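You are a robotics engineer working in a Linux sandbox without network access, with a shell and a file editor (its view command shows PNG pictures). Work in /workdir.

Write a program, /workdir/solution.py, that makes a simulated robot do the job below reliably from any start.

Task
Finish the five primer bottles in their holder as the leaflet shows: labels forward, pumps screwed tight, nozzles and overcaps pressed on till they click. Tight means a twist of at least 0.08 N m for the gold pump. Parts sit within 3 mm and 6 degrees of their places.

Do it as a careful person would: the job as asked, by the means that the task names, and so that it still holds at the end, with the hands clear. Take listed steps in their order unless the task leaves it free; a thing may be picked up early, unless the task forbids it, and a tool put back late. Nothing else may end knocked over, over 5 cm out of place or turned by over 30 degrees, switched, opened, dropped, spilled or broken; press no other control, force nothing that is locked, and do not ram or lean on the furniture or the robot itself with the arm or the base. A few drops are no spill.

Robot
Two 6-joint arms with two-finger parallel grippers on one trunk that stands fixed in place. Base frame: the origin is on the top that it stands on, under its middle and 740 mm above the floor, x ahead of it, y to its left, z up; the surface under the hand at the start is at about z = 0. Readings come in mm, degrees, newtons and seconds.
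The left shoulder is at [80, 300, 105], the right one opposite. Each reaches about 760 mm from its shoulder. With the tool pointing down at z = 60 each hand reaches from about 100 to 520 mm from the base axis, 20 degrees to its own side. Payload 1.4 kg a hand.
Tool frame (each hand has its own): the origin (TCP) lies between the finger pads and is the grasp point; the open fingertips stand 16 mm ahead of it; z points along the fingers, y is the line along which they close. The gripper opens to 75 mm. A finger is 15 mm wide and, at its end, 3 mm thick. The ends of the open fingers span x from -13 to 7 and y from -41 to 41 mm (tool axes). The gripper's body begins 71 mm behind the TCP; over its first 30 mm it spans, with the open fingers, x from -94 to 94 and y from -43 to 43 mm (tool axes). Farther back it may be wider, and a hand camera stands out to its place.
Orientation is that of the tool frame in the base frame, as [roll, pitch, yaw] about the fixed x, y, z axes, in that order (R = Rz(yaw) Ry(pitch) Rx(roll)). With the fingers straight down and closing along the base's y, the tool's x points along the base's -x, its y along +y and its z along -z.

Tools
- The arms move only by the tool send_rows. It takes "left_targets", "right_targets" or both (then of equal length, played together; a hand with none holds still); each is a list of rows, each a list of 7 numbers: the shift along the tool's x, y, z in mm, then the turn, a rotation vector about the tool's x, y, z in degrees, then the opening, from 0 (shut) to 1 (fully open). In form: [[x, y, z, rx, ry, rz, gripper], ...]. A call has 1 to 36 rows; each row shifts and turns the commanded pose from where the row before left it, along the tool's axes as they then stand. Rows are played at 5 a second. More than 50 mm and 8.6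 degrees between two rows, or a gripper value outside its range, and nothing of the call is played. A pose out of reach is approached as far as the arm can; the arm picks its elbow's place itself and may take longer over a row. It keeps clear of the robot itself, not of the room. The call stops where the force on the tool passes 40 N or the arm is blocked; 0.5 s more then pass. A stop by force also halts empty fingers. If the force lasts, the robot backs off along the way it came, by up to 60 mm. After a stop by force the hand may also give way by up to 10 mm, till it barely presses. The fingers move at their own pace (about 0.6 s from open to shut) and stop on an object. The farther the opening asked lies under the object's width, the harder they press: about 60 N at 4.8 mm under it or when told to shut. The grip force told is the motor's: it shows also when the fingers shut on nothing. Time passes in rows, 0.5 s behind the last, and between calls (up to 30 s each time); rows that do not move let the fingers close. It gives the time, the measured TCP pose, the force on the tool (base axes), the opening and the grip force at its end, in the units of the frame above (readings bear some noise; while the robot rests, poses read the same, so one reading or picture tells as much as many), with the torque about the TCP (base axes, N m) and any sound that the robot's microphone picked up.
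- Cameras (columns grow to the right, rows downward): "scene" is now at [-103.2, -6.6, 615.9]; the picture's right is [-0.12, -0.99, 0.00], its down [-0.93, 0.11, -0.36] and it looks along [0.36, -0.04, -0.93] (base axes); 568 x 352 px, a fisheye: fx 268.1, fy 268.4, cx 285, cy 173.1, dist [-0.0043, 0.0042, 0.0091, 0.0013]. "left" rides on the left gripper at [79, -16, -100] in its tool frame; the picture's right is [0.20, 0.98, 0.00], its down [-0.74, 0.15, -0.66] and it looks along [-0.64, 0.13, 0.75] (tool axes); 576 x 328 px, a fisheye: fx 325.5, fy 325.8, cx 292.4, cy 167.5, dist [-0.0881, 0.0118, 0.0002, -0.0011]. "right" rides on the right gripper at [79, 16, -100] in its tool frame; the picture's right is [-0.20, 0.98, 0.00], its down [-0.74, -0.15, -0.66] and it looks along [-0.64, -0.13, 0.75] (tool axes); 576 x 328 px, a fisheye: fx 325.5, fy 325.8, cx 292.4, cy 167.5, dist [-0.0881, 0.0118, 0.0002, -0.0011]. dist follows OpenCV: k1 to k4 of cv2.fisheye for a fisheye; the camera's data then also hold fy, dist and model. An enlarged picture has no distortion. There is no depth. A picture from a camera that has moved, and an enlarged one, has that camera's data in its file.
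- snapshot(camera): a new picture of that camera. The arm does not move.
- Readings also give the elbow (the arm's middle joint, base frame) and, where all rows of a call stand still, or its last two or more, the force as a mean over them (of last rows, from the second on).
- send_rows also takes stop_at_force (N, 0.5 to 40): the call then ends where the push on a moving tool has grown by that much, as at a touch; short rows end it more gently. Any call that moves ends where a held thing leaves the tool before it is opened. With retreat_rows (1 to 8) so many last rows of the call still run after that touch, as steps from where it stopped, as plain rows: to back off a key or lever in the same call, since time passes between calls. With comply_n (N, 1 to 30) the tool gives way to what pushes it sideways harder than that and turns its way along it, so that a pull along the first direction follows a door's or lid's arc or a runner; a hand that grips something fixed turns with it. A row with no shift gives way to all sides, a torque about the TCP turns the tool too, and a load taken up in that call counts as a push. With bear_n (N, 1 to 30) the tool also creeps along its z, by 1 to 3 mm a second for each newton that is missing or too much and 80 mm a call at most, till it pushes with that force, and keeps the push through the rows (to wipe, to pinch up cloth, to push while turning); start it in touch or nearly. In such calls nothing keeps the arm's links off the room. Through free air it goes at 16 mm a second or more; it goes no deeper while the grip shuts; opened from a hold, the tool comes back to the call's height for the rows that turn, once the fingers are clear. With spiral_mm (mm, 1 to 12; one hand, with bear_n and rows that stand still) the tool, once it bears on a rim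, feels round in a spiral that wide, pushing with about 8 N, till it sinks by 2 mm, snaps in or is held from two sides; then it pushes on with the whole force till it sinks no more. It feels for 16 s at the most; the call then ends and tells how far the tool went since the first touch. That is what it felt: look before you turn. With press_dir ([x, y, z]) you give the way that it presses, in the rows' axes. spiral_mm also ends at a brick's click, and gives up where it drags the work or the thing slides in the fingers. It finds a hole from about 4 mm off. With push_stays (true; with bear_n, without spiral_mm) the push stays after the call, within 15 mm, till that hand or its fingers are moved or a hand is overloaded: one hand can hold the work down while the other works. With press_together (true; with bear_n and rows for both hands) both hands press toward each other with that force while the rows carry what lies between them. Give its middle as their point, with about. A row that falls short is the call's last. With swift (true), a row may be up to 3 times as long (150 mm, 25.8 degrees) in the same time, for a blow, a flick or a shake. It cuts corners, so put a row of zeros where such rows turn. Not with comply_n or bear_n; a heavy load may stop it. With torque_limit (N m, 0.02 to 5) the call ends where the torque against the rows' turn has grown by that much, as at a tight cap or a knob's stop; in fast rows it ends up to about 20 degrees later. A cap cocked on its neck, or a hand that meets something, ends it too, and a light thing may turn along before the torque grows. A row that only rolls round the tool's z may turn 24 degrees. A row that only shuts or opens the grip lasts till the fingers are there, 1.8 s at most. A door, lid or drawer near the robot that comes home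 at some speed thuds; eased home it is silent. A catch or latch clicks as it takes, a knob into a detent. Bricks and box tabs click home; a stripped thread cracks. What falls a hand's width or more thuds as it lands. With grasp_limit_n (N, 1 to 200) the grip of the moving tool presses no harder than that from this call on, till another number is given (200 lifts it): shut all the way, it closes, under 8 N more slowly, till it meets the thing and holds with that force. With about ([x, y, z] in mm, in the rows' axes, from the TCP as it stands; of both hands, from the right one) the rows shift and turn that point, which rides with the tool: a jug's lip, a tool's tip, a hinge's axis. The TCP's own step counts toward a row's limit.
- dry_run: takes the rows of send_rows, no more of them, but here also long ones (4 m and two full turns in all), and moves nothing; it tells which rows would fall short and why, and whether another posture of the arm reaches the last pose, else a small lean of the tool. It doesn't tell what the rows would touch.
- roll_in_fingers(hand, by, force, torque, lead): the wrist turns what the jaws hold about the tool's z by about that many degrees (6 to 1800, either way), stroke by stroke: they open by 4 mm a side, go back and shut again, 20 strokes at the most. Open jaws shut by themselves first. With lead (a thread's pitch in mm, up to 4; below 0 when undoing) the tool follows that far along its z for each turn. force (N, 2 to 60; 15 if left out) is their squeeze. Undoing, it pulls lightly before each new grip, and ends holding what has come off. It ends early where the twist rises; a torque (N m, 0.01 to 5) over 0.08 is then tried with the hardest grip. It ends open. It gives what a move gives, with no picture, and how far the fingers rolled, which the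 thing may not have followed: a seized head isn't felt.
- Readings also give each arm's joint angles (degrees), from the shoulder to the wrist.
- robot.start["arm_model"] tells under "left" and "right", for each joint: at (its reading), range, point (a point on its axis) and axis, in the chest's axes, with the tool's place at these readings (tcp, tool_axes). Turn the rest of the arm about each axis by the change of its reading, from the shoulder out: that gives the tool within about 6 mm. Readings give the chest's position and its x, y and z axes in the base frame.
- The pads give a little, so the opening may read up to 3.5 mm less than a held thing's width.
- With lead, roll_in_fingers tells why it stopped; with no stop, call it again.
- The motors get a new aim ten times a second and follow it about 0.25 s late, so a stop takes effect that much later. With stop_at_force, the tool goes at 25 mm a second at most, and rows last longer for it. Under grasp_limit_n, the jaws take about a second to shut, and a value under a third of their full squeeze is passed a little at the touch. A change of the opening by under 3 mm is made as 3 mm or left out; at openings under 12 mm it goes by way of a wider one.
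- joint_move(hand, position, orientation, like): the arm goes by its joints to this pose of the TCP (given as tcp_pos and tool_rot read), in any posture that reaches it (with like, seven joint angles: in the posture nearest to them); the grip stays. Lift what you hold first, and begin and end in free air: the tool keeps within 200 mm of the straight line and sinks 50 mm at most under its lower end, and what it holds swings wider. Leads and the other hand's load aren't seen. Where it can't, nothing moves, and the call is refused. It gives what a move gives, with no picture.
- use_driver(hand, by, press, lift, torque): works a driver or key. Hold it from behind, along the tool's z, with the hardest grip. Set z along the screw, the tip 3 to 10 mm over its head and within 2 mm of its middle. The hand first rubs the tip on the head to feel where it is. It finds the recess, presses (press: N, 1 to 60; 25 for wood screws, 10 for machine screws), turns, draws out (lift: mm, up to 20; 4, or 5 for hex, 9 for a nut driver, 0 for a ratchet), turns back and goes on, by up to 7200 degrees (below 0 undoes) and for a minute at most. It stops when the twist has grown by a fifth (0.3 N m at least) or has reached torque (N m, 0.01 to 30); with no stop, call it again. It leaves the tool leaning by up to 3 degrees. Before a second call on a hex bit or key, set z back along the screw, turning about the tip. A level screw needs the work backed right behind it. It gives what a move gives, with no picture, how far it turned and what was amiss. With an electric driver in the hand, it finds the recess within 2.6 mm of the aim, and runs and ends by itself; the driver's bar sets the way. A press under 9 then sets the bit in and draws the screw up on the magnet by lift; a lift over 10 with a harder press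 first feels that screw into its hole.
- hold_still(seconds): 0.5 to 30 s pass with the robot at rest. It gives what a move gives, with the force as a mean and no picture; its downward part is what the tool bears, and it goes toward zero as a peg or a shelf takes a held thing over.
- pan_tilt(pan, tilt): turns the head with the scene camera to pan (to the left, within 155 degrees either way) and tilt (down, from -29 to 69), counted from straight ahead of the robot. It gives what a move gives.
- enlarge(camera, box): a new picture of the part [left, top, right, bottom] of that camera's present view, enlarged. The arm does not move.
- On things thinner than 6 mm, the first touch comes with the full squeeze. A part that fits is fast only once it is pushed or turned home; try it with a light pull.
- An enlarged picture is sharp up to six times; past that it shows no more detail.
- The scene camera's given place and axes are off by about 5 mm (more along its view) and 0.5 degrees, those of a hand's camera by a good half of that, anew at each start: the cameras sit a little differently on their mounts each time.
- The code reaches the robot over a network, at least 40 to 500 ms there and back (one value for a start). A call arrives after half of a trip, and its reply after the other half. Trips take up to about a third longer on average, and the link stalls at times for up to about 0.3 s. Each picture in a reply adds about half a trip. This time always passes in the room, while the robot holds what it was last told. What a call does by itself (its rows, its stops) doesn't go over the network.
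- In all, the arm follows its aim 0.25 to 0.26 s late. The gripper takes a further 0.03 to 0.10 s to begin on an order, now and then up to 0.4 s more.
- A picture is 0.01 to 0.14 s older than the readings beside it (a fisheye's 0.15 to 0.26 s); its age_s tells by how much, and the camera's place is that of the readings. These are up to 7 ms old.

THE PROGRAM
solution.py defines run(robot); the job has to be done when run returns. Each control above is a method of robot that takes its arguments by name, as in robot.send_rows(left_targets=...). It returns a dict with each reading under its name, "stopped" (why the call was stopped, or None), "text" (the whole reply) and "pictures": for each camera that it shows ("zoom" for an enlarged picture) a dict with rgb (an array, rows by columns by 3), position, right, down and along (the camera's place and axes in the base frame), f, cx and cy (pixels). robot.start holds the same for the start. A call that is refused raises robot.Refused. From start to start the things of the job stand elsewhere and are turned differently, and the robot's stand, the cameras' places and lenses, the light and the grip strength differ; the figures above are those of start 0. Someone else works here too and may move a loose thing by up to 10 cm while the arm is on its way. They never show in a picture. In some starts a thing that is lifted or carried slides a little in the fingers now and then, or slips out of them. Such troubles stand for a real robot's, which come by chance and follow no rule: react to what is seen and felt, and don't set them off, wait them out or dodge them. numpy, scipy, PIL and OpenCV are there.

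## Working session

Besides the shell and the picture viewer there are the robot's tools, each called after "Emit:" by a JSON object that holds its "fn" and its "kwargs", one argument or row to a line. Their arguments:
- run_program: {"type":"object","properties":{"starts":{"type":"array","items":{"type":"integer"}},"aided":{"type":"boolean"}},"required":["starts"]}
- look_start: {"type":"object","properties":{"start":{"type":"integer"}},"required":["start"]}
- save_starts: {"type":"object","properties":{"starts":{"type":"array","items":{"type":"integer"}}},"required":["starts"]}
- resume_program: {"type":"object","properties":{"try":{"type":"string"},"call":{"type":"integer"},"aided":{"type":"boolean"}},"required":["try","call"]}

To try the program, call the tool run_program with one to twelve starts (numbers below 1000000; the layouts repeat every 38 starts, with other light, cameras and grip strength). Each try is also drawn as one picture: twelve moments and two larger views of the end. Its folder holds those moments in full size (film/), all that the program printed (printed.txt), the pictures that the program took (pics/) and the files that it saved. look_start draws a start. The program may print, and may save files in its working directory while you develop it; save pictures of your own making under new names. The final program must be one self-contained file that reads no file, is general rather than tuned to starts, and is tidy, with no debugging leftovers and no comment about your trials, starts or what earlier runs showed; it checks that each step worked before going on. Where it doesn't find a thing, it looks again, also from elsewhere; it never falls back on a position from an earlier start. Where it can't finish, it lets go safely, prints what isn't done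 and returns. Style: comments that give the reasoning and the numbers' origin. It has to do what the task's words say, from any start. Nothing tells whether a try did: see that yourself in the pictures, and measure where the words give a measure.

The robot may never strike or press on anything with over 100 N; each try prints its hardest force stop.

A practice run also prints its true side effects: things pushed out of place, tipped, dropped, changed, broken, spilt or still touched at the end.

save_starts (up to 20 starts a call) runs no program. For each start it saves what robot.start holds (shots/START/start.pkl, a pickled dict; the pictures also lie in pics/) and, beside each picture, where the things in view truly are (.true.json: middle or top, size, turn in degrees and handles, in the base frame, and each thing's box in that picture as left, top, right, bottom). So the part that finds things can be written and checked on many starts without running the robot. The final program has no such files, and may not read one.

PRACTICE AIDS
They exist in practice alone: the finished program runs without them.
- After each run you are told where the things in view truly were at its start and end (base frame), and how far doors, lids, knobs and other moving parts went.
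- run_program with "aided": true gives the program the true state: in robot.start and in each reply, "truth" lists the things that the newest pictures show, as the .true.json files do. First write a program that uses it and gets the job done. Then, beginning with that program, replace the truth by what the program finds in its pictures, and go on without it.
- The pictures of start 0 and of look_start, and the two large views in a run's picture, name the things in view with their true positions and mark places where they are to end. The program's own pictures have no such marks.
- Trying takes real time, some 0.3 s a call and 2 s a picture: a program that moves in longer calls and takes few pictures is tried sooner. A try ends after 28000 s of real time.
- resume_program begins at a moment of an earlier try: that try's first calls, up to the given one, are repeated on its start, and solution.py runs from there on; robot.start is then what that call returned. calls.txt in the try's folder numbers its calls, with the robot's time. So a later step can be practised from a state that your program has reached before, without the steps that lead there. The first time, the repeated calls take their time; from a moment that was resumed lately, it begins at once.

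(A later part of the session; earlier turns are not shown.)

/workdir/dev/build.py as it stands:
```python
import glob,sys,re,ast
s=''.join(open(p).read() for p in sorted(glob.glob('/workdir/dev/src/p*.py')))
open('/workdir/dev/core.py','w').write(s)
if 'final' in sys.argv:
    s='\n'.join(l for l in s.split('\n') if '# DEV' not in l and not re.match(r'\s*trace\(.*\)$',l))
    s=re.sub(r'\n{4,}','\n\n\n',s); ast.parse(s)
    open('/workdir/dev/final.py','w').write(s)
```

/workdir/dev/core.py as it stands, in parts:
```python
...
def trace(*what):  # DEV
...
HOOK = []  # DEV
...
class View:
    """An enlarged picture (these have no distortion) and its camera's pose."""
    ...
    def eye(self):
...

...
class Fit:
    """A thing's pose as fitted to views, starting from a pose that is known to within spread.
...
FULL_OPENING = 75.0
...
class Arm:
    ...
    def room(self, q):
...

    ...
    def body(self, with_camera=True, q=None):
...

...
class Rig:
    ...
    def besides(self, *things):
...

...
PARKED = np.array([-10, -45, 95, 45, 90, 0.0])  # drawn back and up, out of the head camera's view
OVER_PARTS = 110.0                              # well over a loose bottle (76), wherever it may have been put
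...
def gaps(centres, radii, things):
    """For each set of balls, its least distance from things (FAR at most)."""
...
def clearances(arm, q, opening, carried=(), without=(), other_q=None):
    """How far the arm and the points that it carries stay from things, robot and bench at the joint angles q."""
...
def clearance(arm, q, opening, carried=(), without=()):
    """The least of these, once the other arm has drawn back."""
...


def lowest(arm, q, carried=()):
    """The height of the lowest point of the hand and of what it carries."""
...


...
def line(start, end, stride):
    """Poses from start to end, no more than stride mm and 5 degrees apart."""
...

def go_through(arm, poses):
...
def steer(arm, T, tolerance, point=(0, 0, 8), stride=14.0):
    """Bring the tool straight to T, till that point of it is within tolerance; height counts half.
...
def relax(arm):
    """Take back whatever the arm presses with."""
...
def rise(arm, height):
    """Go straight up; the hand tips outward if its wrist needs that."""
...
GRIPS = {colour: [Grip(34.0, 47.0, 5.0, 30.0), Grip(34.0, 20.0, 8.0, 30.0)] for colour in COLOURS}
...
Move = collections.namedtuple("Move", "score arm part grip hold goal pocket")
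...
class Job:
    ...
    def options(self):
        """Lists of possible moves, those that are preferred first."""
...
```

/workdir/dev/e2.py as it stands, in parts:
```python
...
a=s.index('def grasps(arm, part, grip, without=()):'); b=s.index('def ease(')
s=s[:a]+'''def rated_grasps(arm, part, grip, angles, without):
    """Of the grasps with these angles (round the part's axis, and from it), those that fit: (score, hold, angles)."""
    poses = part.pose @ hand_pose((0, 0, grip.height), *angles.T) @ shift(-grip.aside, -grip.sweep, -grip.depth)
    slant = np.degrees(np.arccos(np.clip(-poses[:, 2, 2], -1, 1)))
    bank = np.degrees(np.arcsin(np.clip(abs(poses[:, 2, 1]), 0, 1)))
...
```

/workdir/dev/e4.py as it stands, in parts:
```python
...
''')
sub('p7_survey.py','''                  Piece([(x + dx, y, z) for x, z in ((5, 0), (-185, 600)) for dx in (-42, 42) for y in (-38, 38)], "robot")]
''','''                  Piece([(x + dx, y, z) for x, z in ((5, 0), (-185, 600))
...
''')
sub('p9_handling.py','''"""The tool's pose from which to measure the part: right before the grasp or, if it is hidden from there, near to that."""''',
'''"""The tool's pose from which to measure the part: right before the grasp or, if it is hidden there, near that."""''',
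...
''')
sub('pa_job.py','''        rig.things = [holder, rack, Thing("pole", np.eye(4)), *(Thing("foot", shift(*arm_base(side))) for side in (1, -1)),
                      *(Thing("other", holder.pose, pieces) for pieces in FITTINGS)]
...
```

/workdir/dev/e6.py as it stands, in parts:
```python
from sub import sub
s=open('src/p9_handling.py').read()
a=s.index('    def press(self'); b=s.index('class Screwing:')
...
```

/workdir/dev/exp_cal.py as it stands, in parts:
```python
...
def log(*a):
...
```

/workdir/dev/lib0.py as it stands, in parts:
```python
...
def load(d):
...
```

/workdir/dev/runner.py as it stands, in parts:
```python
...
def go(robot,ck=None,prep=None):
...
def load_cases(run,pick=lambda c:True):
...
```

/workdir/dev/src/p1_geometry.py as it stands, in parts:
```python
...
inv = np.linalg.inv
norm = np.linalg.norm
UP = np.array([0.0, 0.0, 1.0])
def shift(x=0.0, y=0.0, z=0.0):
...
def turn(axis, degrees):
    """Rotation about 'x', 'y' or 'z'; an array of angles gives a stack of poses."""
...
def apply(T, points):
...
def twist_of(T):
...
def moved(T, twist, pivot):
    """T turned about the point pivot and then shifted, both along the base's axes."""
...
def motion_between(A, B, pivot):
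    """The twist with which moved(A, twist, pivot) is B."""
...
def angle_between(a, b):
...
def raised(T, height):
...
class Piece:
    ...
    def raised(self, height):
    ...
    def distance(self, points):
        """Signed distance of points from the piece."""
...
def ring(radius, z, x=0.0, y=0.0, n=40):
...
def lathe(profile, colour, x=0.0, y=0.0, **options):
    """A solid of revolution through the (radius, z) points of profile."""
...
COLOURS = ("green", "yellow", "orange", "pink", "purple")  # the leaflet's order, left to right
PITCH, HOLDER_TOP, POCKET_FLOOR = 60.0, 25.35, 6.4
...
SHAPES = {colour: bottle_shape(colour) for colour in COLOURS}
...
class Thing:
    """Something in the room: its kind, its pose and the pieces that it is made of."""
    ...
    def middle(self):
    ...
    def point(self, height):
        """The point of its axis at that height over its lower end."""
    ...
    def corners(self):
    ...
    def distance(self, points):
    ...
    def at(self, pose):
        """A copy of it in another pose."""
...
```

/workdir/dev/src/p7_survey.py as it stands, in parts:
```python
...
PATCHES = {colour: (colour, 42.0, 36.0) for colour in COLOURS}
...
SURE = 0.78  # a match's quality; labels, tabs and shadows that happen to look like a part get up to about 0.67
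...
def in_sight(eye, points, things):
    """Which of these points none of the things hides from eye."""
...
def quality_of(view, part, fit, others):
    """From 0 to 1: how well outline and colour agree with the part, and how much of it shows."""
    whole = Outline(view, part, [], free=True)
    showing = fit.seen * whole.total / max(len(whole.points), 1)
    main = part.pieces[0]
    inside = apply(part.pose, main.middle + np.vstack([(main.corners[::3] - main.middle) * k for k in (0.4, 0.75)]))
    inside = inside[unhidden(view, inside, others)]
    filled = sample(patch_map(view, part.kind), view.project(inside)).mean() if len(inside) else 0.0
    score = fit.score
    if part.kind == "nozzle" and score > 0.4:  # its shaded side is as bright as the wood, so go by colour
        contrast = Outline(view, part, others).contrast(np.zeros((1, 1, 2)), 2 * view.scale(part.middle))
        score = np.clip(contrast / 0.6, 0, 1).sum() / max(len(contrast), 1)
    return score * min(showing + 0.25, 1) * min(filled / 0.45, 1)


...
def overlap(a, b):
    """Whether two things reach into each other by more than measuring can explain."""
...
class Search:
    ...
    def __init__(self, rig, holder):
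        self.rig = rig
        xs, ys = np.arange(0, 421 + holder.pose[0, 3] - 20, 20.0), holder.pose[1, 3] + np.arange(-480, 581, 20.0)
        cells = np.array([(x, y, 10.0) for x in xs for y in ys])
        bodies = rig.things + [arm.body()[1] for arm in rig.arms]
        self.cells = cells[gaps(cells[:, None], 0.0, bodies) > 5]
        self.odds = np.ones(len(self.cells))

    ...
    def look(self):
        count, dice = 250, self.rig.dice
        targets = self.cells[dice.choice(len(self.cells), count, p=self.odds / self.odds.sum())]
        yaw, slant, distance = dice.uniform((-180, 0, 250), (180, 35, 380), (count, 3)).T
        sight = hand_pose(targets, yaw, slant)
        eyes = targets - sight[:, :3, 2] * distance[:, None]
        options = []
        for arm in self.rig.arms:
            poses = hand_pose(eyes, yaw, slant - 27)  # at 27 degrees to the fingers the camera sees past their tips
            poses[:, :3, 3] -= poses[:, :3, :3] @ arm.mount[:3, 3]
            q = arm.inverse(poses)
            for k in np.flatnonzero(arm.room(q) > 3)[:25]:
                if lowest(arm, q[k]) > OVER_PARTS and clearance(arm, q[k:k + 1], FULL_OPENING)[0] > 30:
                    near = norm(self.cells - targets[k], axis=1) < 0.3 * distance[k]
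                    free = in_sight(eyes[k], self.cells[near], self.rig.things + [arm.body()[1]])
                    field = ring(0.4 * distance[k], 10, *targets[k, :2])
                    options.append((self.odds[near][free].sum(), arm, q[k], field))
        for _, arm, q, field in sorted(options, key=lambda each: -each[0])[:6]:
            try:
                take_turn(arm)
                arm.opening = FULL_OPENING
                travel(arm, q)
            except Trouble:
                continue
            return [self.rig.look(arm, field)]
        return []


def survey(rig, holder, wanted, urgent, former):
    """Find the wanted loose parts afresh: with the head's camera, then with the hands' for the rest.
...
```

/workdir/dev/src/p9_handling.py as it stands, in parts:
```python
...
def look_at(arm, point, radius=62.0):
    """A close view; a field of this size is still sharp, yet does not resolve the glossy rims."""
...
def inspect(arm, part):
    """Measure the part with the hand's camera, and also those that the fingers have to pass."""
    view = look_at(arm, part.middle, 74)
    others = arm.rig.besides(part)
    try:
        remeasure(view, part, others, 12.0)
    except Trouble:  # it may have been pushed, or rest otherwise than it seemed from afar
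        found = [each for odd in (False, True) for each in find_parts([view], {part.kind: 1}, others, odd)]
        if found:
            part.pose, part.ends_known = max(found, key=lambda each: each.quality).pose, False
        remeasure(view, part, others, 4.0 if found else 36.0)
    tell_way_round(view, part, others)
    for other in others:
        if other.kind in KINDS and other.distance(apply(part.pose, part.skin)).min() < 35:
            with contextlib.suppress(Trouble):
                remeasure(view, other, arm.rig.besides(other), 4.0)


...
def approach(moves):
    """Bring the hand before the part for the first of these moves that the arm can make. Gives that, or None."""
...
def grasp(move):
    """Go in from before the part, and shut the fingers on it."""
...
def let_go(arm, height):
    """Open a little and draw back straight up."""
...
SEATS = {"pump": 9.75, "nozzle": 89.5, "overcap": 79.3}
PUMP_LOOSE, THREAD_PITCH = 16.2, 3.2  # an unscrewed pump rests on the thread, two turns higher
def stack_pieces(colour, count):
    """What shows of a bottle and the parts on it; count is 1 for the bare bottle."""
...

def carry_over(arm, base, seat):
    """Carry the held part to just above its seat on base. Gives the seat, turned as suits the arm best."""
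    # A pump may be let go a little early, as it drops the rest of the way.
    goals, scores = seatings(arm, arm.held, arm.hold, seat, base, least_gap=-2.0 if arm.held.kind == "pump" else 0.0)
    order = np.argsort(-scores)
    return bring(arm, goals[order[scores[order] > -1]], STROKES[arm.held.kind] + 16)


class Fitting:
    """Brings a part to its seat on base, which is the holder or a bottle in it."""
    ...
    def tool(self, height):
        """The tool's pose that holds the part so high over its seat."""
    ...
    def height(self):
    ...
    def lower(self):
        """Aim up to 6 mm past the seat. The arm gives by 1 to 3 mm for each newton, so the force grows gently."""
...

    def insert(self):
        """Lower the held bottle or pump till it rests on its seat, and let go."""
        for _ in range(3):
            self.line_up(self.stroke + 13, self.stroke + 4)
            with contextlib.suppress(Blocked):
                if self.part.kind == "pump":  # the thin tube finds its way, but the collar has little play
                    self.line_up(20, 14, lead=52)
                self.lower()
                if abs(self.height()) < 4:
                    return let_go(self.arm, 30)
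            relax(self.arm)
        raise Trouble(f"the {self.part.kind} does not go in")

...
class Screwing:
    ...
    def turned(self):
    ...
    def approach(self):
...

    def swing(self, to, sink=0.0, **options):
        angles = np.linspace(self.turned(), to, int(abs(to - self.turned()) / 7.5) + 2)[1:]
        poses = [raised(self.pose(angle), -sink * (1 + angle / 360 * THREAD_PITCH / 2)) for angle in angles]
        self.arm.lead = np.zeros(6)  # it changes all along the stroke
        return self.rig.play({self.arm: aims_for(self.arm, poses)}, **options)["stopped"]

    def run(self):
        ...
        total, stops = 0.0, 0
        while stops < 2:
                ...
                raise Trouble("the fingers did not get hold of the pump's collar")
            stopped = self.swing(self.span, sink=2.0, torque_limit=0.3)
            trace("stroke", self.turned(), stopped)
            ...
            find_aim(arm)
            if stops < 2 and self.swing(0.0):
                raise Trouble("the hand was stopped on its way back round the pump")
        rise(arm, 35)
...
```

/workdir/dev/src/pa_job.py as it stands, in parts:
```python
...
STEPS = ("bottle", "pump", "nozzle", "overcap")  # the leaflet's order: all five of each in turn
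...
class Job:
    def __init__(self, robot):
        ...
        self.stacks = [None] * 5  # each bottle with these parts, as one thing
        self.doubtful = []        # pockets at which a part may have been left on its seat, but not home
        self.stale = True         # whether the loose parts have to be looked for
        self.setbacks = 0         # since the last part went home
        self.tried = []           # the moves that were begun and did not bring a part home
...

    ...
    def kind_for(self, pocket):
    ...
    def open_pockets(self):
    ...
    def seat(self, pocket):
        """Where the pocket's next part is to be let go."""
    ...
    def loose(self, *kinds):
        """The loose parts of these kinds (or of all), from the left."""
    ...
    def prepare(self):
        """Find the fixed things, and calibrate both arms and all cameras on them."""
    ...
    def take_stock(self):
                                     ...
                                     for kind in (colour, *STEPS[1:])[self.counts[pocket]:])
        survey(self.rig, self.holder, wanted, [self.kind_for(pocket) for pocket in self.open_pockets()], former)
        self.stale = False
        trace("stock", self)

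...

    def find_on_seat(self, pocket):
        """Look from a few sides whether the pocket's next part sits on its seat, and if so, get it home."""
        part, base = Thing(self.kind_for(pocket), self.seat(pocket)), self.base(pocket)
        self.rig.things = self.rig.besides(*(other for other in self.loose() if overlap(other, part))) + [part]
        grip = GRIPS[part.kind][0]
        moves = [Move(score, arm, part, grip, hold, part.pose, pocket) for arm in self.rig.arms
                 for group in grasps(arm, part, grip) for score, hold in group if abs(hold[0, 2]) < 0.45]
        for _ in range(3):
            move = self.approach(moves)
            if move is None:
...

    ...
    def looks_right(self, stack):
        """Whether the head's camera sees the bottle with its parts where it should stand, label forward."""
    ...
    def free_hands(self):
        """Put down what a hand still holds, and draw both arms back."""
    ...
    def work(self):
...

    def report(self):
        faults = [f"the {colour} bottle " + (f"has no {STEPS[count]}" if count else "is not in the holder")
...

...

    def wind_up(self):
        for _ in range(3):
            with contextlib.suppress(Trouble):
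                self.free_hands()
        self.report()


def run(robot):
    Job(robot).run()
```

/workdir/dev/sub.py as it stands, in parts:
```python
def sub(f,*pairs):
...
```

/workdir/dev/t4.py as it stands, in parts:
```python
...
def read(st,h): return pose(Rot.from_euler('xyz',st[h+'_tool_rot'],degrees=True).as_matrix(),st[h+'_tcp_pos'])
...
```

```bash
cd /workdir/dev; cat mklay.py | head -30; python - <<'E'
import pickle,numpy as np
L=pickle.load(open('layouts.pkl','rb')); print(type(L),len(L)); k=list(L)[0]; print(k,str(L[k])[:600])
E
```

```text
from old import *
out={}
for s in RUNS:
    V=old_views(s); H=find_holder(V); v=max(V,key=lambda v:len(Outline(v,H,[]).pixels)); H.pose=Fit([v],H,[],[10,10,.01,.01,.01,3],reach=8).pose
    K=Thing('rack',H.pose@shift(60.5,-240.3)); K.pose=Fit(V,K,[],[5,5,.01,.01,.01,1],reach=8).pose
    known=[H,K,find_leaflet(V,H),Thing('pole',np.eye(4))]+[Thing('foot',shift(*arm_base(x))) for x in(1,-1)]+[Thing('other',H.pose,p) for p in FITTINGS]
    P=find_parts(V,KINDS,known); P+=find_parts(V,{'pump':5-sum(p.kind=='pump' for p in P)},known+P,odd=True)
    for t in truth_parts(s):
        if not any(p.kind==t.kind and norm(p.middle-t.middle)<25 for p in P): P.append(t)
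    out[s]=([(t.kind,t.pose) for t in known[:3]],[(p.kind,p.pose) for p in P]); print(s,len(P),flush=True)
pickle.dump(out,open('layouts.pkl','wb'))
<class 'dict'> 16
0 ([('holder', array([[ 9.99998654e-01,  1.64092856e-03, -3.76565146e-06,
         2.99140396e+02],
       [-1.64092856e-03,  9.99998654e-01, -7.03844024e-07,
        -5.01813534e+00],
       [ 3.76449143e-06,  7.10022242e-07,  1.00000000e+00,
        -6.77889755e-06],
       [ 0.00000000e+00,  0.00000000e+00,  0.00000000e+00,
         1.00000000e+00]])), ('rack', array([[ 9.99994051e-01,  3.44914692e-03, -1.89648144e-05,
         3.59283056e+02],
       [-3.44914642e-03,  9.99994051e-01,  2.61396851e-05,
        -2.45748068e+02],
       [ 1.90548612e-05, -2.60741172e-05,  9.99999999e-01,
      
```

```bash
cd /workdir/dev; cat > t85.py <<'E'
from runner import *
import glob,json
L=pickle.load(open('layouts.pkl','rb')); pts=[]
for s,(k,P) in L.items():
    h=k[0][1][:3,3]
    for kind,pose in P: pts.append((*Thing(kind,pose).middle[:2],*h[:2],s))
for s in range(16,20):
    for j in glob.glob(f'/workdir/shots/{s}/pics/*scene.true.json'):
        T=json.load(open(j)); T=T if isinstance(T,list) else T.get('things',T)
        print(str(T)[:300]); break
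    break
pts=np.array(pts); print(len(pts)); print('holders',np.unique(pts[:,2:4].round(),axis=0).tolist())
for name,X in(('abs',pts[:,:2]),('rel',pts[:,:2]-pts[:,2:4])):
    print(name,np.percentile(X[:,0],[0,1,5,50,95,99,100]).round(),np.percentile(X[:,1],[0,1,5,50,95,99,100]).round())
    H,xe,ye=np.histogram2d(X[:,0],X[:,1],[np.arange(-40,700,40)-(300 if name=='rel' else 0),np.arange(-720,721,20)])
    for i in range(len(H))[::-1]: print(f'{xe[i]:5.0f}',''.join('.' if v==0 else str(min(int(v),9)) for v in H[i,::-1]))
E
python t85.py
```

```text
[{'name': 'green primer bottle', 'centre': [314.0, 420.0, 38.0], 'size': [34.0, 34.0, 76.0], 'yaw': 95.0, 'tilt': 0, 'foot_top_z': [0.0, 76.0], 'box': [219, 113, 227, 134]}, {'name': 'yellow primer bottle', 'centre': [256.0, 434.0, 38.0], 'size': [34.0, 34.0, 76.0], 'yaw': -180.0, 'tilt': 0, 'foot_t
313
holders [[252.0, 47.0], [258.0, 8.0], [287.0, 199.0], [289.0, -192.0], [290.0, -102.0], [290.0, -56.0], [292.0, 38.0], [293.0, -5.0], [293.0, 9.0], [294.0, 300.0], [297.0, 59.0], [299.0, -5.0], [299.0, 4.0], [299.0, 91.0], [299.0, 200.0], [309.0, 50.0]]
abs [ 10.  37. 116. 345. 513. 571. 628.] [-547. -457. -393.  -20.  394.  525.  646.]
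  640 ........................................................................
  600 ....................................1...........1.......................
  560 .....................................1...............1..................
  520 .........................................1...3...12.2...................
  480 .................................12..1.1.1.111121....1..1.1.............
  440 ................2..1211.11..3..1.21..21214.2..1..112.1..................
  400 ..................1..12.12.3.2123.121131112122..2.......2.2....1........
  360 .........1..1..1..11.11111.114.31.3111.2..12...1....21111...............
  320 ...1.........1.1....1...1..2.12...1.3.1..1..11...1..2...................
  280 ......1...1..1.2..12111.1................1...1112..11.111....1..........
  240 ........1.....1.......12...1..21.1111......1.....2.12.12..1.............
  200 .................11.11.21..11.22..1.121...222.....1..1.1..1.............
  160 ............1..1.......211...2.111.13131111.1.111.3.2.1......1..........
  120 .....................1......2.11111113...12..2.1..1...1..1..............
   80 ............................2.1..2..1..11.1.1...........................
   40 ............................1..........11...............................
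    0 ............1...............1..1...........1............................
  -40 ........................................................................
rel [-271. -232. -173.   59.  225.  284.  341.] [-448. -440. -402.  -66.  316.  362.  374.]
  340 ..............................................1.........................
  300 ................................................1.......................
  260 ..............................................12......1.................
  220 ................................................211211.12...............
  180 .......................1........2.1.213.1.1131....1..1..2...............
  140 ...................2.12.11112.111.111.1.421111...1.1.22.1...............
  100 ....................1.1..1...1.122111334322121.....2..1.112.............
   60 .................2.21...2121121.1122.513..2.21....111...121.............
   20 ..................1....211......11.....1.1..1.1.....1.1.................
  -20 .................211222211............1.....11....22...23.1.............
  -60 .................12.....111.1...1..1...1...132...1.212..2...............
 -100 ..................1.1..1.112..211..1.16..122.11...111..1................
 -140 ..........................31.224...122322.1311.2...1211.................
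 -180 ...........................2......1111....1..2.....1..1.................
 -220 ..............................31...1....111...1.11......................
 -260 ...............................1.........1....1.........................
 -300 ......................1.......................1.........................
 -340 ........................................................................
```

```bash
cd /workdir/dev; cp -r src src_ctx13; python - <<'E'
from sub import sub
sub('p7_survey.py',
'''        xs, ys = np.arange(0, 421 + holder.pose[0, 3] - 20, 20.0), holder.pose[1, 3] + np.arange(-480, 581, 20.0)
''','''        xs, ys = np.arange(0, holder.pose[0, 3] + 361, 20.0), holder.pose[1, 3] + np.arange(-480, 501, 20.0)
''',
'''        self.cells = cells[gaps(cells[:, None], 0.0, bodies) > 5]
''','''        self.cells = cells[gaps(cells[:, None], 0.0, bodies) > 11]
''',
'''        count, dice = 250, self.rig.dice
''','''        count, dice = 600, self.rig.dice
''',
'''dice.uniform((-180, 0, 250), (180, 35, 380), (count, 3)).T''','''dice.uniform((-180, 0, 250), (180, 48, 440), (count, 3)).T''',
'''            for k in np.flatnonzero(arm.room(q) > 3)[:25]:
                if lowest(arm, q[k]) > OVER_PARTS and clearance(arm, q[k:k + 1], FULL_OPENING)[0] > 30:
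                    near = norm(self.cells - targets[k], axis=1) < 0.3 * distance[k]
                    free = in_sight(eyes[k], self.cells[near], self.rig.things + [arm.body()[1]])
                    field = ring(0.4 * distance[k], 10, *targets[k, :2])
                    options.append((self.odds[near][free].sum(), arm, q[k], field))
        for _, arm, q, field in sorted(options, key=lambda each: -each[0])[:6]:
''','''            for k in np.flatnonzero(arm.room(q) > 3)[:40]:
                if lowest(arm, q[k]) > OVER_PARTS and clearance(arm, q[k:k + 1], FULL_OPENING)[0] > 10:
                    shown = norm(self.cells - targets[k], axis=1) < 0.3 * distance[k]
                    shown[shown] = in_sight(eyes[k], self.cells[shown], self.rig.things + arm.body(False, q[k]))
                    options.append((shown, arm, q[k], ring(0.4 * distance[k], 10, *targets[k, :2])))
        for shown, arm, q, field in sorted(options, key=lambda each: -self.odds[each[0]].sum())[:6]:
''',
'''                continue
            return [self.rig.look(arm, field)]
''','''                continue
            self.odds[shown] *= 0.5  # so that places that are never in plain view do not hold the search for good
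            return [self.rig.look(arm, field)]
''')
E
python build.py; python t84.py 049_start53 -1; python t84.py 049_start2 0
```

```text
holder [ 302.6 -199.4]
5.285987615585327
 660 ........aaaa..                      id2.2.........
 640 .........aaa..                      id............
 620 ..........aa..                      id........2..#
 600 ..........a...a                     id.......2222#
 580 ..............a                     d.......q2222#
 560 ..............a                     d.......22222#
 540 ..............                       .d2...222222#
 520 .....................................dd22.2222222m
 500 ....................................   22.22222222
 480 ....................................   22.22222222
 460 ....................................   22222222222
 440 ....................................   2222222222m
 420 ....................................   k2.22222...
 400 ...................j...9..44..4.....   k2.........
 380 ..................999.999.44.444.4..   72.........
 360 ..................999.99.4444444444.   77........6
 340 ...........8.....                 ..   77.......16
 320 ...........88...                   .   77.......16
 300 ..........888...                   .   77......116
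 280 ..........88....                  ..   77.....1166
 260 .................          .........   7.....11166
 240 ....................................   ......11166
 220 ....................................   .....111166
 200 ...........................................1111161
 180 ...............................eeeeee......1111611
 160 ..............................eeeeeee.....11111111
 140  .............................eeeeegg3...111111111
 120    ..........................   eggg333..111111111
 100       ...................           33333111111111
  80       ...................           33333311111111
  60       ........   ........           33333311111115
  40       ......b     .......           33333331111155
  20       ....bb       ....fe           c3c33355115555
   0 #.......bbbb       ...ffff....f####ccccc3355555555
300.5619185199638 -679.4380814800362
holder [300.7 -54. ]
6.653500080108643
 660 .....aaaaaa..k                      6..6..........
 640 .......aaaa..k                      6.............
 620 ........aaa..k                      6.............
 600 ..........a..k                      6.............
 580 ..............                      ..............
 560 ..............                      ..............
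 540 ..............                      ..............
 520 .....................................f66..........
 500 ....................................   6..........
 480 ....................................   3..........
 460 ....................................   3..........
 440 ....................................   3..........
 420 ....................................   3..........
 400 ....................................   3..........
 380 ....................................   3..........
 360 ....................................   3..........
 340 .................                 ..   3.........8
 320 ...........7....                   .   3..........
 300 ...........7....                   .   3..........
 280 ................                   .   e..........
 260 .................                 ..   2..........
 240 ....................................   ...........
 220 ....................................   ...........
 200 .......................................2..........
 180 .444lll...............................bb2222......
 160 4444ll##..............................bvv2222.....
 140 4444##77.............................bvv222222...9
 120 44444#    ..........................    2222211.19
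 100 44           ...................           1111119
  80 44           ...................           1111111
  60 44           ........5  ........           1111111
  40 44           .......     .......           1111119
  20 gg           ......5      ......           1111111
   0 gggg####....jj55.555      d.........qqqqqqq1111111
446.02190301231053 -533.9780969876895
```

```bash
cd /workdir/dev; python - <<'E'
from sub import sub
sub('p7_survey.py',
'''                if lowest(arm, q[k]) > OVER_PARTS and clearance(arm, q[k:k + 1], FULL_OPENING)[0] > 10:
''','''                to_things, to_robot, _ = clearances(arm, q[k:k + 1], FULL_OPENING, other_q=PARKED)[:, 0]
                if lowest(arm, q[k]) > OVER_PARTS and to_things > 30 and to_robot > 10:
''',
'''    return score * min(showing + 0.25, 1) * min(filled / 0.45, 1)
''','''    quality = score * min(showing + 0.25, 1) * min(filled / 0.45, 1)
    # The flat tabs at the ends of the holder and the rack have a part's size and colour.
    foot = part.point(PATCHES[part.kind][2]) * (1, 1, 0) + 3.5 * UP
    on_a_tab = any(other.kind in ("holder", "rack") and other.pieces[1].distance(apply(inv(other.pose), foot)) < 4
                   for other in others)
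    return min(quality, 0.9 * SURE) if on_a_tab and part.corners()[:, 2].min() < 4 else quality
''')
sub('p9_handling.py',
'''def carry_over(arm, base, seat):
''','''def topped_pieces(colour):
    """A bottle with room for whatever may be on it."""
    body, _, _, *labels = SHAPES[colour]
    return [body, *labels, lathe([(12.7, 62), (12.7, SEATS["overcap"] + 30)], "other", traced=False)]


def leaning_pose(view, bottle, others, floor):
    """The pose of a bottle that leans in its pocket by more than its play (3 degrees) allows; or else None."""
    pivot, upright = apply(floor, (0, 0, 10)), bottle.at(floor)
    fits = [Fit([view], upright, others, (2, 2, 6, 6, 6, 2), reach=12, pivot=pivot,
                start=moved(floor, (0, 0, 0.8 * norm(tilt), *tilt, 0), pivot))
            for tilt in itertools.product((0, -5, 5), repeat=2)]
    fit = max(fits, key=lambda each: each.score - 0.05 * (each is not fits[0]))
    trace("leaning", round(fit.score, 2), twist_of(inv(floor) @ fit.pose).round(1))
    return fit.pose if fit.score > 0.55 and angle_between(fit.pose[:3, 2], UP) > 3.5 else None


def carry_over(arm, base, seat):
''',
'''    def swing(self, to, sink=0.0, **options):
        angles = np.linspace(self.turned(), to, int(abs(to - self.turned()) / 7.5) + 2)[1:]
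        poses = [raised(self.pose(angle), -sink * (1 + angle / 360 * THREAD_PITCH / 2)) for angle in angles]
''','''    def swing(self, to, height, lead=0.0, **options):
        """Turn to that angle, so high over the grip's place, and sink by lead for each turn."""
        angles = np.linspace(self.turned(), to, int(abs(to - self.turned()) / 7.5) + 2)[1:]
        poses = [raised(self.pose(angle), height - lead * angle / 360) for angle in angles]
''',
'''self.swing(self.span, sink=2.0, torque_limit=0.3)''','''self.swing(self.span, -2.0, THREAD_PITCH, torque_limit=0.3)''',
'''            if stops < 2 and self.swing(0.0):
''','''            if stops < 2 and self.swing(0.0, 5.0):
''')
sub('pa_job.py',
'''        survey(self.rig, self.holder, wanted, [self.kind_for(pocket) for pocket in self.open_pockets()], former)
''','''        urgent = [self.kind_for(pocket) for pocket in self.open_pockets()]
        wanted[urgent[0]] += self.setbacks > 2  # one of those found may be a mistake that keeps the true one unsought
        survey(self.rig, self.holder, wanted, urgent, former)
''',
'''    def find_on_seat(self, pocket):
        """Look from a few sides whether the pocket's next part sits on its seat, and if so, get it home."""
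        part, base = Thing(self.kind_for(pocket), self.seat(pocket)), self.base(pocket)
        self.rig.things = self.rig.besides(*(other for other in self.loose() if overlap(other, part))) + [part]
        grip = GRIPS[part.kind][0]
        moves = [Move(score, arm, part, grip, hold, part.pose, pocket) for arm in self.rig.arms
                 for group in grasps(arm, part, grip) for score, hold in group if abs(hold[0, 2]) < 0.45]
        for _ in range(3):
''','''    def moves_in_place(self, part, pocket):
        """Moves that take a part that is at its pocket already, from above or nearly so."""
        grip = GRIPS[part.kind][0]
        return [Move(score, arm, part, grip, hold, part.pose, pocket) for arm in self.rig.arms
                for group in grasps(arm, part, grip) for score, hold in group if abs(hold[0, 2]) < 0.45]

    def straighten(self, pocket):
        """A bottle that has been pushed sideways may stay wedged in its pocket. Look, and if so, set it straight."""
        floor, things = self.floor(pocket), self.rig.things
        bottle = Thing(COLOURS[pocket], floor, topped_pieces(COLOURS[pocket]))
        others = self.rig.besides(self.stacks[pocket], *(other for other in self.loose() if overlap(other, bottle)))
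        self.rig.things = others + [bottle]
        try:
            for _ in range(5):
                move = self.approach(self.moves_in_place(bottle, pocket))
                seen = move and leaning_pose(look_at(move.arm, bottle.point(45), 75), bottle, others, floor)
                if seen is None:
                    return
                believed, bottle.pose = bottle.axis, seen
                if angle_between(believed, bottle.axis) < 3:  # two looks agree
                    grasp(move)
                    Fitting(move.arm, bottle, self.holder, floor).set_straight()
                    bottle.pose = floor
        finally:
            self.rig.things = things

    def find_on_seat(self, pocket):
        """Look from a few sides whether the pocket's next part sits on its seat, and if so, get it home."""
        if self.stacks[pocket]:
            self.straighten(pocket)
        part, base = Thing(self.kind_for(pocket), self.seat(pocket)), self.base(pocket)
        self.rig.things = self.rig.besides(*(other for other in self.loose() if overlap(other, part))) + [part]
        moves = self.moves_in_place(part, pocket)
        for _ in range(3):
''',
'''                    self.doubtful = []
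                    with contextlib.suppress(Trouble):
                        rise(arm, max''','''                    with contextlib.suppress(Trouble):
                        rise(arm, max''')
sub('p9_handling.py',
'''    def insert(self):
''','''    def set_straight(self):
        """Right the held bottle, which leans in its pocket, push it down, and let go."""
        try:
            steer(self.arm, self.tool(self.height()), 1.5)
            self.lower()
        finally:
            relax(self.arm)
            let_go(self.arm, 30)

    def insert(self):
''')
E
python build.py; cat > t86.py <<'E'
from runner import *
core.HOOK[:]=[lambda *a: print('   ',*a) if a[0]=='leaning' else None]
for n in (839,858,861,864):
    p,pose,wood,H,true=pickle.load(open(f'cock_{n}.pkl','rb')); v=View(p,pose,wood); fl=lambda k:H@shift(0,PITCH*(2-k),POCKET_FLOOR)
    others=[Thing('holder',H)]+[Thing('stack',fl(k),stack_pieces(COLOURS[k],c)) for k,c in((0,2),(1,2),(2,2),(4,1))]
    b=Thing('pink',fl(3),topped_pieces('pink')); t0=time.time(); r=leaning_pose(v,b,others,fl(3)); print(n,r is not None,time.time()-t0)
core.HOOK[:]=[]
R=[]
core.HOOK[:]=[lambda *a: R.append((a[1],*a[2])) if a[0]=='leaning' else None]
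for run in ('049_start2','049_start55','049_start49'):
    for c in load_cases(run,lambda c:c['what']=='measure' and c['thing'][0]=='stack'):
        v=c['view']
        if v.eye[2]>500: continue
        col=c['thing'].pieces[0].colour; b=Thing(col,c['thing'].pose,topped_pieces(col))
        r=leaning_pose(v,b,c['others'],b.pose)
        if r is not None: print(run,c['n'],col,np.round(R[-1],2))
R=np.array(R); print(len(R),'score',np.percentile(R[:,0],[0,5,50,95]),'tilt',np.percentile(norm(R[:,4:6],axis=1),[50,90,99,100]))
E
python t86.py
```

```text
    leaning 0.97 [ 0.4  0.2 -0.   0.7  0.3 -0.4]
839 False 0.09968733787536621
    leaning 0.83 [-4.4 -1.4  6.2  3.2 10.2  0. ]
858 True 0.09136223793029785
    leaning 0.88 [-0.7  1.7  8.3  5.9  6.   0.2]
861 True 0.08995723724365234
    leaning 0.9 [ 1.5 -0.4  5.5  4.8  3.8 -0.3]
864 True 0.09083294868469238
049_start2 480 yellow [ 1.  -3.4  0.9 -3.1  1.3  4.  -0.1]
049_start2 491 yellow [ 0.8 -3.5 -3.  -1.9 -3.2  5.1 -0.3]
049_start2 676 pink [ 1.  -3.4  1.2 -3.9  2.9  5.1 -0.2]
049_start2 1079 yellow [ 0.8 -4.2 -3.   1.2 -3.   5.1 -0.8]
049_start55 495 pink [ 0.9 -2.9 -3.9  2.4 -4.4  7.5 -0.1]
049_start55 1245 yellow [ 0.8  0.6 -0.9 -3.2 -0.3  5.6 -2.3]
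049_start55 1260 yellow [ 0.8  0.2 -2.2 -3.3 -0.6  5.1 -1. ]
049_start49 298 green [ 0.8 -5.3 -2.2 -1.3 -2.9  9.9 -1.2]
049_start49 304 green [ 0.8 -2.4  2.1 -4.3  4.   4.5  0.6]
108 score [0.  0.8 0.9 1. ] tilt [ 0.4  2.5  8.5 10.3]
```

```bash
cd /workdir/dev; cat > t87.py <<'E'
from runner import *
def test(view,bottle,others,floor,lat):
    pivot, upright = apply(floor, (0, 0, 12)), bottle.at(floor)
    up=max((Fit([view],upright,others,(2,2,1,.5,.5,1),reach=r,pivot=pivot) for r in (7,12)),key=lambda e:e.score)
    fits = [Fit([view], upright, others, (lat, lat, 6, 6, 6, 1), reach=12, pivot=pivot,
                start=moved(floor, (0, 0, 0.8 * norm(tilt), *tilt, 0), pivot))
            for tilt in itertools.product((0, -5, 5), repeat=2)]
    fit = max(fits, key=lambda each: each.score)
    return np.r_[up.score,fit.score,fit.seen,motion_between(floor,fit.pose,pivot)]
np.set_printoptions(suppress=True,precision=2,linewidth=150)
for lat in (1.0,):
  for n in (839,858,861,864):
    p,pose,wood,H,true=pickle.load(open(f'cock_{n}.pkl','rb')); v=View(p,pose,wood); fl=lambda k:H@shift(0,PITCH*(2-k),POCKET_FLOOR)
    others=[Thing('holder',H)]+[Thing('stack',fl(k),stack_pieces(COLOURS[k],c)) for k,c in((0,2),(1,2),(2,2),(4,1))]
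    b=Thing('pink',fl(3),topped_pieces('pink')); print(n,test(v,b,others,fl(3),lat))
    for e in ((1.5,0,0),(0,1.5,0),(-1.5,0,0),(0,-1.5,0)):
        v.pose=shift(*e)@pose; print('    ',test(v,b,others,fl(3),lat))
  R=[]
  for run in ('049_start2','049_start55','049_start49'):
    for c in load_cases(run,lambda c:c['what']=='measure' and c['thing'][0]=='stack'):
        v=c['view']
        if v.eye[2]>500: continue
        col=c['thing'].pieces[0].colour; b=Thing(col,c['thing'].pose,topped_pieces(col))
        r=test(v,b,c['others'],b.pose,lat); R.append(r)
        if norm(r[6:8])>3.5: print(run,c['n'],col,r)
  R=np.array(R); print(np.percentile(R[:,1]-R[:,0],[50,90,99,100]))
E
python t87.py
```

```text
839 [ 0.98  0.97  0.44  0.45  0.09 -0.04  0.69  0.28 -0.41]
     [ 0.98  0.97  0.44  1.89  0.13 -0.2   0.68  0.29 -0.39]
     [ 0.98  0.98  0.44  0.48  1.48  0.01  0.56  0.25 -0.4 ]
     [ 0.98  0.97  0.44 -1.02  0.06  0.02  0.69  0.25 -0.42]
     [ 0.98  0.97  0.44  0.43 -1.32 -0.02  0.83  0.3  -0.44]
858 [ 0.4   0.8   0.45 -2.12 -1.69  6.02  3.73  9.93 -0.11]
     [ 0.37  0.82  0.45 -0.76 -1.77  6.02  3.62 10.12 -0.06]
     [ 0.43  0.82  0.45 -2.22 -0.5   6.03  3.29 10.03 -0.03]
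     [ 0.41  0.92  0.43 -0.99 -0.14  6.48  6.02  6.21 -0.27]
     [ 0.36  0.92  0.43  0.5  -1.51  6.49  6.22  6.24 -0.28]
861 [0.44 0.88 0.48 0.56 0.47 8.16 5.84 6.04 0.14]
     [0.46 0.88 0.48 2.   0.56 8.17 5.99 6.14 0.16]
     [0.42 0.89 0.48 0.65 1.54 8.22 5.12 5.89 0.12]
     [ 0.42  0.88  0.48 -0.87  0.36  8.3   5.6   5.9   0.16]
     [ 0.47  0.87  0.48  0.44 -0.64  8.08  6.54  6.24  0.15]
864 [ 0.42  0.89  0.41  2.29 -0.93  5.48  5.45  3.78 -0.32]
     [ 0.42  0.65  0.41  2.7  -0.18 -8.81  0.45 -4.51  0.82]
     [ 0.51  0.89  0.42  2.27  0.12  5.3   4.76  3.77 -0.31]
     [ 0.52  0.89  0.41  0.84 -0.93  5.59  5.52  3.74 -0.32]
     [ 0.42  0.89  0.42  2.28 -2.3   5.52  5.63  3.79 -0.3 ]
049_start2 480 yellow [ 1.    1.    0.26 -1.95  0.52 -8.43  1.72  4.22 -0.16]
049_start2 491 yellow [ 0.95  0.93  0.28 -1.54  1.07 -7.48  2.06  5.53  0.12]
049_start55 495 pink [ 0.72  0.89  0.19 -1.44 -2.44  6.31 -4.18  7.25  0.03]
049_start55 1260 yellow [ 0.65  0.77  0.19  0.46 -2.   -3.23 -0.53  5.77 -1.09]
[0.   0.03 0.13 0.17]
```

```bash
cd /workdir/dev; python - <<'E'
from sub import sub
s=open('src/p9_handling.py').read(); a=s.index('def leaning_pose'); b=s.index('def carry_over')
sub('p9_handling.py',s[a:b],'''def leaning_pose(view, bottle, others, floor):
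    """The bottle's pose if it clearly looks more like one that leans in its pocket than like an upright one."""
    pivot, bottle = apply(floor, (0, 0, 12)), bottle.at(floor)
    upright = Fit([view], bottle, others, (2, 2, 1, 0.5, 0.5, 1), reach=12, pivot=pivot)
    leaning = max((Fit([view], bottle, others, (1, 1, 6, 6, 6, 1), reach=12, pivot=pivot,
                       start=moved(floor, (0, 0, 0.7 * norm(tilt), *tilt, 0), pivot))
                   for tilt in itertools.product(range(-8, 9, 4), repeat=2)), key=lambda each: each.score)
    trace("leaning", round(upright.score, 2), round(leaning.score, 2), motion_between(floor, leaning.pose, pivot).round(1))
    return leaning.pose if leaning.score > max(upright.score + 0.25, 0.7) else None


''')
E
python build.py; sed -i 's/R.append((a\[1\],\*a\[2\]))/R.append((a[2]-a[1],*a[3]))/' t86.py; python t86.py; grep -n "class Tracer" -A28 exp_cal.py
```

```text
    leaning 0.98 0.97 [ 0.5  0.1  0.   0.7  0.3 -0.4]
839 False 0.29560351371765137
    leaning 0.4 0.93 [ 0.5 -0.2  6.4  5.9  6.3 -0.3]
858 True 0.26468968391418457
    leaning 0.44 0.88 [0.6 0.5 8.2 5.8 6.  0.2]
861 True 0.25897789001464844
    leaning 0.42 0.89 [ 2.3 -0.9  5.5  5.5  3.8 -0.3]
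864 True 0.26717042922973633
049_start55 495 pink [ 0.3 -1.4 -2.4  6.3 -4.2  7.2  0.1]
049_start49 304 green [0.5 0.2 0.1 1.2 1.9 1.5 0.2]
108 score [-0.  -0.   0.   0.1] tilt [ 0.4  2.3 11.3 11.3]
41:class Tracer:
42-    def __init__(s,g,robot): s.g,s.robot,s.ims=g,robot,[]; HOOK[:]=[s]
43-    def __call__(s,what,*a):
44-        n=s.robot.n
45-        if what in('measure','hold'):
46-            view,thing,fit,others=a; d=motion_between(thing.pose,fit.pose,fit.pivot)
47-            if what=='hold': arm=[x for x in s.g.arms if x.held is thing][0]; d=np.kron(np.eye(2),arm.pose[:3,:3].T)@d
48-            log(f'  [{n}] {what} {thing.kind} score {fit.score:.2f} seen {fit.seen:.2f} moved',d)
49-            s.show(view,[thing.at(fit.pose)],others,f'{n} {what} {fit.score:.2f}')
50-        elif what=='gripped': log(f'  [{n}] gripped width',a[0].width,'force',s.g.readings[a[0].name+'_finger_force'])
51-        elif what=='match': pass
52-        else: log(f'  [{n}]',what,*a)
53-    def show(s,view,things,others=(),text=''):
54-        os.makedirs('dbg',exist_ok=True); cv2.imwrite(f'dbg/{s.robot.n:04d}_{len(s.ims)%10}.jpg',overlay(view,things,others,text=text)); s.ims.append(1)
55-def resume(robot,path):
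56-    g=pickle.load(open(path,'rb')); g.robot=robot; g.readings=robot.start; record_views(g,robot); return g
57-def brief(r):
58-    keep=[l for l in r['text'].split('\n') if not any(k in l for k in('_tcp_pos','tool_rot','joint angles','elbow','chest','head pan','joints allow','clock','_ft_force','wrist_torque','gripper_width','finger_force','mean force'))]
59-    return f"stopped={r['stopped']} "+' | '.join(keep)
60-def felt(a,r): return np.array(r[a.name+'_ft_force']),np.array(r[a.name+'_wrist_torque'])*100
61-def ck(g,robot,what=''):
62-    log('checkpoint',robot.n,what); checkpoint(g,g,f'ck{robot.n}.pkl')
63-def seat(g,a,p,b,label='seat'):
64-    v=look_at(a,b.point(65),70); bp=measure(v,b,g.besides(b),3,(2,2,1,.3,.3,1)); pp=measure(v,p,g.besides(p),4,(2,2,4,3,3,.1),pivot=p.point(GRIPS[p.kind][0].height))
65-    if bp is not None and pp is not None: d=inv(bp)@pp; h=GRIPS[p.kind][0].height; log('  '+label,apply(d,(0,0,h))-(0,0,h),'tilt',d[:2,2]*57.3); return d
66-def put_pump(g,a,p,b):
67-    goal=b.pose@shift(z=16); poses,scores=rate_placings(a,p,a.hold,goal,[p,b]); k=scores.argmax(); spin=turn('z',10*k)
68-    travel(a,reachable(a,raised(poses[k],60+15)),15); glide(a,raised(poses[k],60+8))
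69-    v=look_at(a,b.point(105),95); measure_hold(a,v,(1,.3,1.5,.7,3,1))
```

```bash
cd /workdir/dev; python - <<'E'
from sub import sub
s=open('src/pa_job.py').read(); a=s.index('    def report(self):'); b=s.index('def run(robot):')
sub('pa_job.py',s[a:b],'''    def wind_up(self):
        """Clear the hands, have a last look at each bottle, and tell what is not done."""
        odd = [pocket for pocket, stack in enumerate(self.stacks) if stack]
        for last_time in (False, False, True):
            with contextlib.suppress(Trouble):
                self.free_hands()
                odd = [pocket for pocket in odd if not self.looks_right(self.stacks[pocket])]
                for pocket in () if last_time else odd:
                    self.straighten(pocket)
        faults = [f"the {colour} bottle " + (f"has no {STEPS[count]}" if count else "is not in the holder")
                  for colour, count in zip(COLOURS, self.counts) if count < len(STEPS)]
        faults += [f"the {COLOURS[pocket]} bottle does not look right" for pocket in odd]
        faults += [f"the {arm.name} hand is not clear" for arm in self.rig.arms if not arm.parked]
        print("Not done: " + "; ".join(faults) + "." if faults else "All five bottles are finished.")

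    def run(self):
        try:
            self.prepare()
        except Exception as trouble:
            print(f"Cannot begin, as {trouble}.")
        else:
            self.work()
        self.wind_up()


''')
E
python build.py; grep -n "==\|checkpoint" ../runs/049_start2/log.txt | head -16; cat > /workdir/solution.py <<'E'
import sys; sys.path.insert(0,'/workdir/dev')
from runner import *
def prep(job):
    g=job.rig
    for pocket,tilt,up in ((0,(-5,6),7),(2,(6,-6),7),(3,(6,6),6),(1,(0,8),9)):
        floor=job.floor(pocket); things=g.things; b=Thing(COLOURS[pocket],floor,topped_pieces(COLOURS[pocket])); g.things=g.besides(job.stacks[pocket])+[b]
        m=job.approach(job.moves_in_place(b,pocket)); grasp(m); a=m.arm
        steer(a,raised(a.pose,up+3),1.5)
        goal=moved(floor,(0,0,up+3,*tilt,0),apply(floor,(0,0,6)))
        with contextlib.suppress(Trouble): steer(a,goal@inv(a.hold),1.5)
        with contextlib.suppress(Trouble): go_through(a,line(a.pose,raised(goal,-5)@inv(a.hold),3.0))
        log('made',pocket,motion_between(floor,b.pose,apply(floor,(0,0,12))).round(1))
        relax(a); let_go(a,30); g.things=things; job.free_hands()
        log('looks right',job.looks_right(job.stacks[pocket]))
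        try: job.straighten(pocket)
        except Trouble as t: log('!!',t)
        job.free_hands(); log('after',job.looks_right(job.stacks[pocket]))
    job.setbacks=99
def run(robot): go(robot,ck='/workdir/runs/049_start2/ck345.pkl',prep=prep)
E
```

```text
1:checkpoint 79
3:== [124 178s 205r] green(222,298,38|0) l slant15 bank0 w34 s11.5 -> 0 [0, 0, 0, 0, 0]
17:checkpoint 145
18:== [147 221s 257r] yellow(355,167,38|0) l slant7 bank0 w34 s11.6 -> 1 [1, 0, 0, 0, 0]
32:checkpoint 173
33:== [175 267s 316r] orange(170,140,38|0) l slant8 bank0 w34 s11.3 -> 2 [1, 1, 0, 0, 0]
47:checkpoint 202
48:== [204 314s 376r] pink(380,89,38|0) l slant30 bank0 w34 s11.2 -> 3 [1, 1, 1, 0, 0]
63:checkpoint 236
64:== [240 371s 451r] purple(169,51,38|0) r slant8 bank0 w34 s11.6 -> 4 [1, 1, 1, 1, 0]
77:checkpoint 269
88:== [291 428s 506r] pump(269,-456,12|90) r slant19 bank12 w25 s9.3 -> 4 [1, 1, 1, 1, 1]
109:checkpoint 345
110:== [347 550s 627r] pump(170,-95,12|90) r slant0 bank0 w25 s8.5 -> pump(150,0,12|90) [1, 1, 1, 1, 2]
117:checkpoint 365
118:== [367 578s 658r] pump(150,-0,12|90) r slant30 bank0 w25 s11.4 -> 0 [1, 1, 1, 1, 2]
```

Emit:
{"fn": "resume_program", "kwargs": {
  "try": "049_start2",
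  "call": 345
}}

```text
start 2: the program ran to its end; ended at 757 s after 171 calls; force stops 0; side effects: none; picture: runs/051_start2/film.png
truly, at the start (base frame, mm): green primer bottle middle [221.0, 301.0, 38.0], turned -141.0 degrees; yellow primer bottle middle [354.0, 171.0, 38.0], turned -74.0 degrees; orange primer bottle middle [169.0, 143.0, 38.0], turned -46.0 degrees; pink primer bottle middle [380.0, 93.0, 38.0], turned 50.0 degrees; purple primer bottle middle [168.0, 54.0, 38.0], turned 17.0 degrees; gold pump middle [171.0, -92.0, 12.0], turned 144.0 degrees; white nozzle middle [358.0, -38.0, 7.0], turned 173.0 degrees; round overcap middle [134.0, -428.0, 15.0], turned 128.0 degrees; gold pump middle [273.0, -452.0, 12.0], turned -38.0 degrees; white nozzle middle [473.0, -63.0, 7.0], turned -166.0 degrees; round overcap middle [514.0, -345.0, 15.0], turned 165.0 degrees; gold pump middle [160.0, -288.0, 12.0], turned 125.0 degrees; white nozzle middle [421.0, -144.0, 7.0], turned 167.0 degrees; round overcap middle [416.0, -188.0, 15.0], turned 153.0 degrees; gold pump middle [298.0, -218.0, 21.0], turned -153.0 degrees; round overcap middle [504.0, -217.0, 15.0], turned 91.0 degrees
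truly, at the end (base frame, mm): green primer bottle middle [301.0, 70.0, 44.0], turned 90.0 degrees; yellow primer bottle middle [301.0, 10.0, 44.0], turned -90.0 degrees; orange primer bottle middle [301.0, -50.0, 44.0], turned -90.0 degrees; pink primer bottle middle [300.0, -110.0, 44.0], turned 90.0 degrees; purple primer bottle middle [301.0, -170.0, 44.0], turned 90.0 degrees; gold pump middle [171.0, -92.0, 12.0], turned 144.0 degrees; white nozzle middle [358.0, -38.0, 7.0], turned 173.0 degrees; round overcap middle [134.0, -428.0, 15.0], turned 128.0 degrees; gold pump middle [301.0, -170.0, 60.0], turned -179.0 degrees; white nozzle middle [473.0, -63.0, 7.0], turned -166.0 degrees; round overcap middle [514.0, -345.0, 15.0], turned 165.0 degrees; gold pump middle [160.0, -288.0, 12.0], turned 125.0 degrees; white nozzle middle [421.0, -144.0, 7.0], turned 167.0 degrees; round overcap middle [416.0, -188.0, 15.0], turned 153.0 degrees; gold pump middle [298.0, -218.0, 21.0], turned -153.0 degrees; white nozzle middle [206.0, -166.0, 7.0], turned -8.0 degrees
Not done: the green bottle has no pump; the yellow bottle has no pump; the orange bottle has no pump; the pink bottle has no pump; the purple bottle has no nozzle.
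```

```bash
cd /workdir/dev; cut -c1-170 ../runs/051_start2/log.txt
```

```text
  lags 4 7 4 4 4 4 2 2 4 3 2 2
  [15] gripped width 33.5 force 27.5
made 0 [ 0.2  0.8  7.9 -4.9  6.1  0.1]
  lags 3 3 5 5
  [31] measure stack score 0.93 seen 0.51 moved [ 0.8  0.6 -0.8  0.  -0.1 -0.5]
  [31] label 0.3
looks right True
  [34] leaning 0.86 0.86 [-0.1  0.7  0.9 -0.6  0.1 -0.2]
  [42] measure stack score 0.92 seen 0.51 moved [ 0.8  0.7 -0.8  0.  -0.1 -0.5]
  [42] label 0.3
after True
  lags 2 2 1 2 3 1 1 2 3 3
  [55] gripped width 33.5 force 27.5
made 2 [ 0.1 -0.2  8.   6.  -6.4 -0.1]
  lags 3 2 1 1
  [71] measure stack score 0.96 seen 0.51 moved [ 0.4 -0.3 -0.7 -0.  -0.1  0.2]
  [71] label 0.3
looks right True
  [74] leaning 0.97 0.97 [ 0.3 -0.4  0.6  0.9  0.  -0. ]
  [82] measure stack score 0.96 seen 0.51 moved [ 0.4 -0.3 -0.7 -0.  -0.1  0.1]
  [82] label 0.3
after True
  lags 3 3 1 1 1 3 4 3 4
  [94] gripped width 33.5 force 27.2
made 3 [1.5 0.5 8.  6.5 5.9 0.1]
  lags 3 2 3 4
  [110] measure stack score 0.99 seen 0.51 moved [-0.6 -0.5 -0.1  0.  -0.2  0.5]
  [110] label 0.3
looks right True
  [113] leaning 0.94 0.98 [-0.  -1.   0.7  0.6  0.1  0.1]
  [121] measure stack score 0.99 seen 0.51 moved [-0.6 -0.5 -0.1  0.  -0.2  0.5]
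  [121] label 0.3
after True
  lags 3 3 2 2 3
  [129] gripped width 33.5 force 27.0
made 1 [ 0.7 -0.2  9.7  0.1  8.3 -0. ]
  lags 6 7 5 4
  [145] measure stack score 1.00 seen 0.56 moved [ 0.7  0.  -0.5  0.  -0.1  0.1]
  [145] label 0.3
looks right True
  [148] leaning 0.95 0.98 [-0.3  0.1  0.4 -1.3  0.3  0.3]
  [156] measure stack score 0.98 seen 0.56 moved [ 0.7  0.  -0.5  0.1 -0.1  0. ]
  [156] label 0.3
after True
  [159] measure stack score 0.93 seen 0.51 moved [ 1.1  0.8 -1.   0.1 -0.1 -0.4]
  [159] label 0.3
  [162] measure stack score 0.98 seen 0.56 moved [ 1.  -0.  -1.  -0.  -0.   0.1]
  [162] label 0.3
  [165] measure stack score 0.93 seen 0.51 moved [ 0.4 -0.3 -0.7  0.  -0.1  0.1]
  [165] label 0.3
  [168] measure stack score 1.00 seen 0.51 moved [-0.5 -0.6 -0.4  0.  -0.2  0.5]
  [168] label 0.3
  [171] measure stack score 0.94 seen 0.44 moved [ 0.3 -0.  -0.3  0.1 -0.  -0. ]
  [171] label 0.3
```

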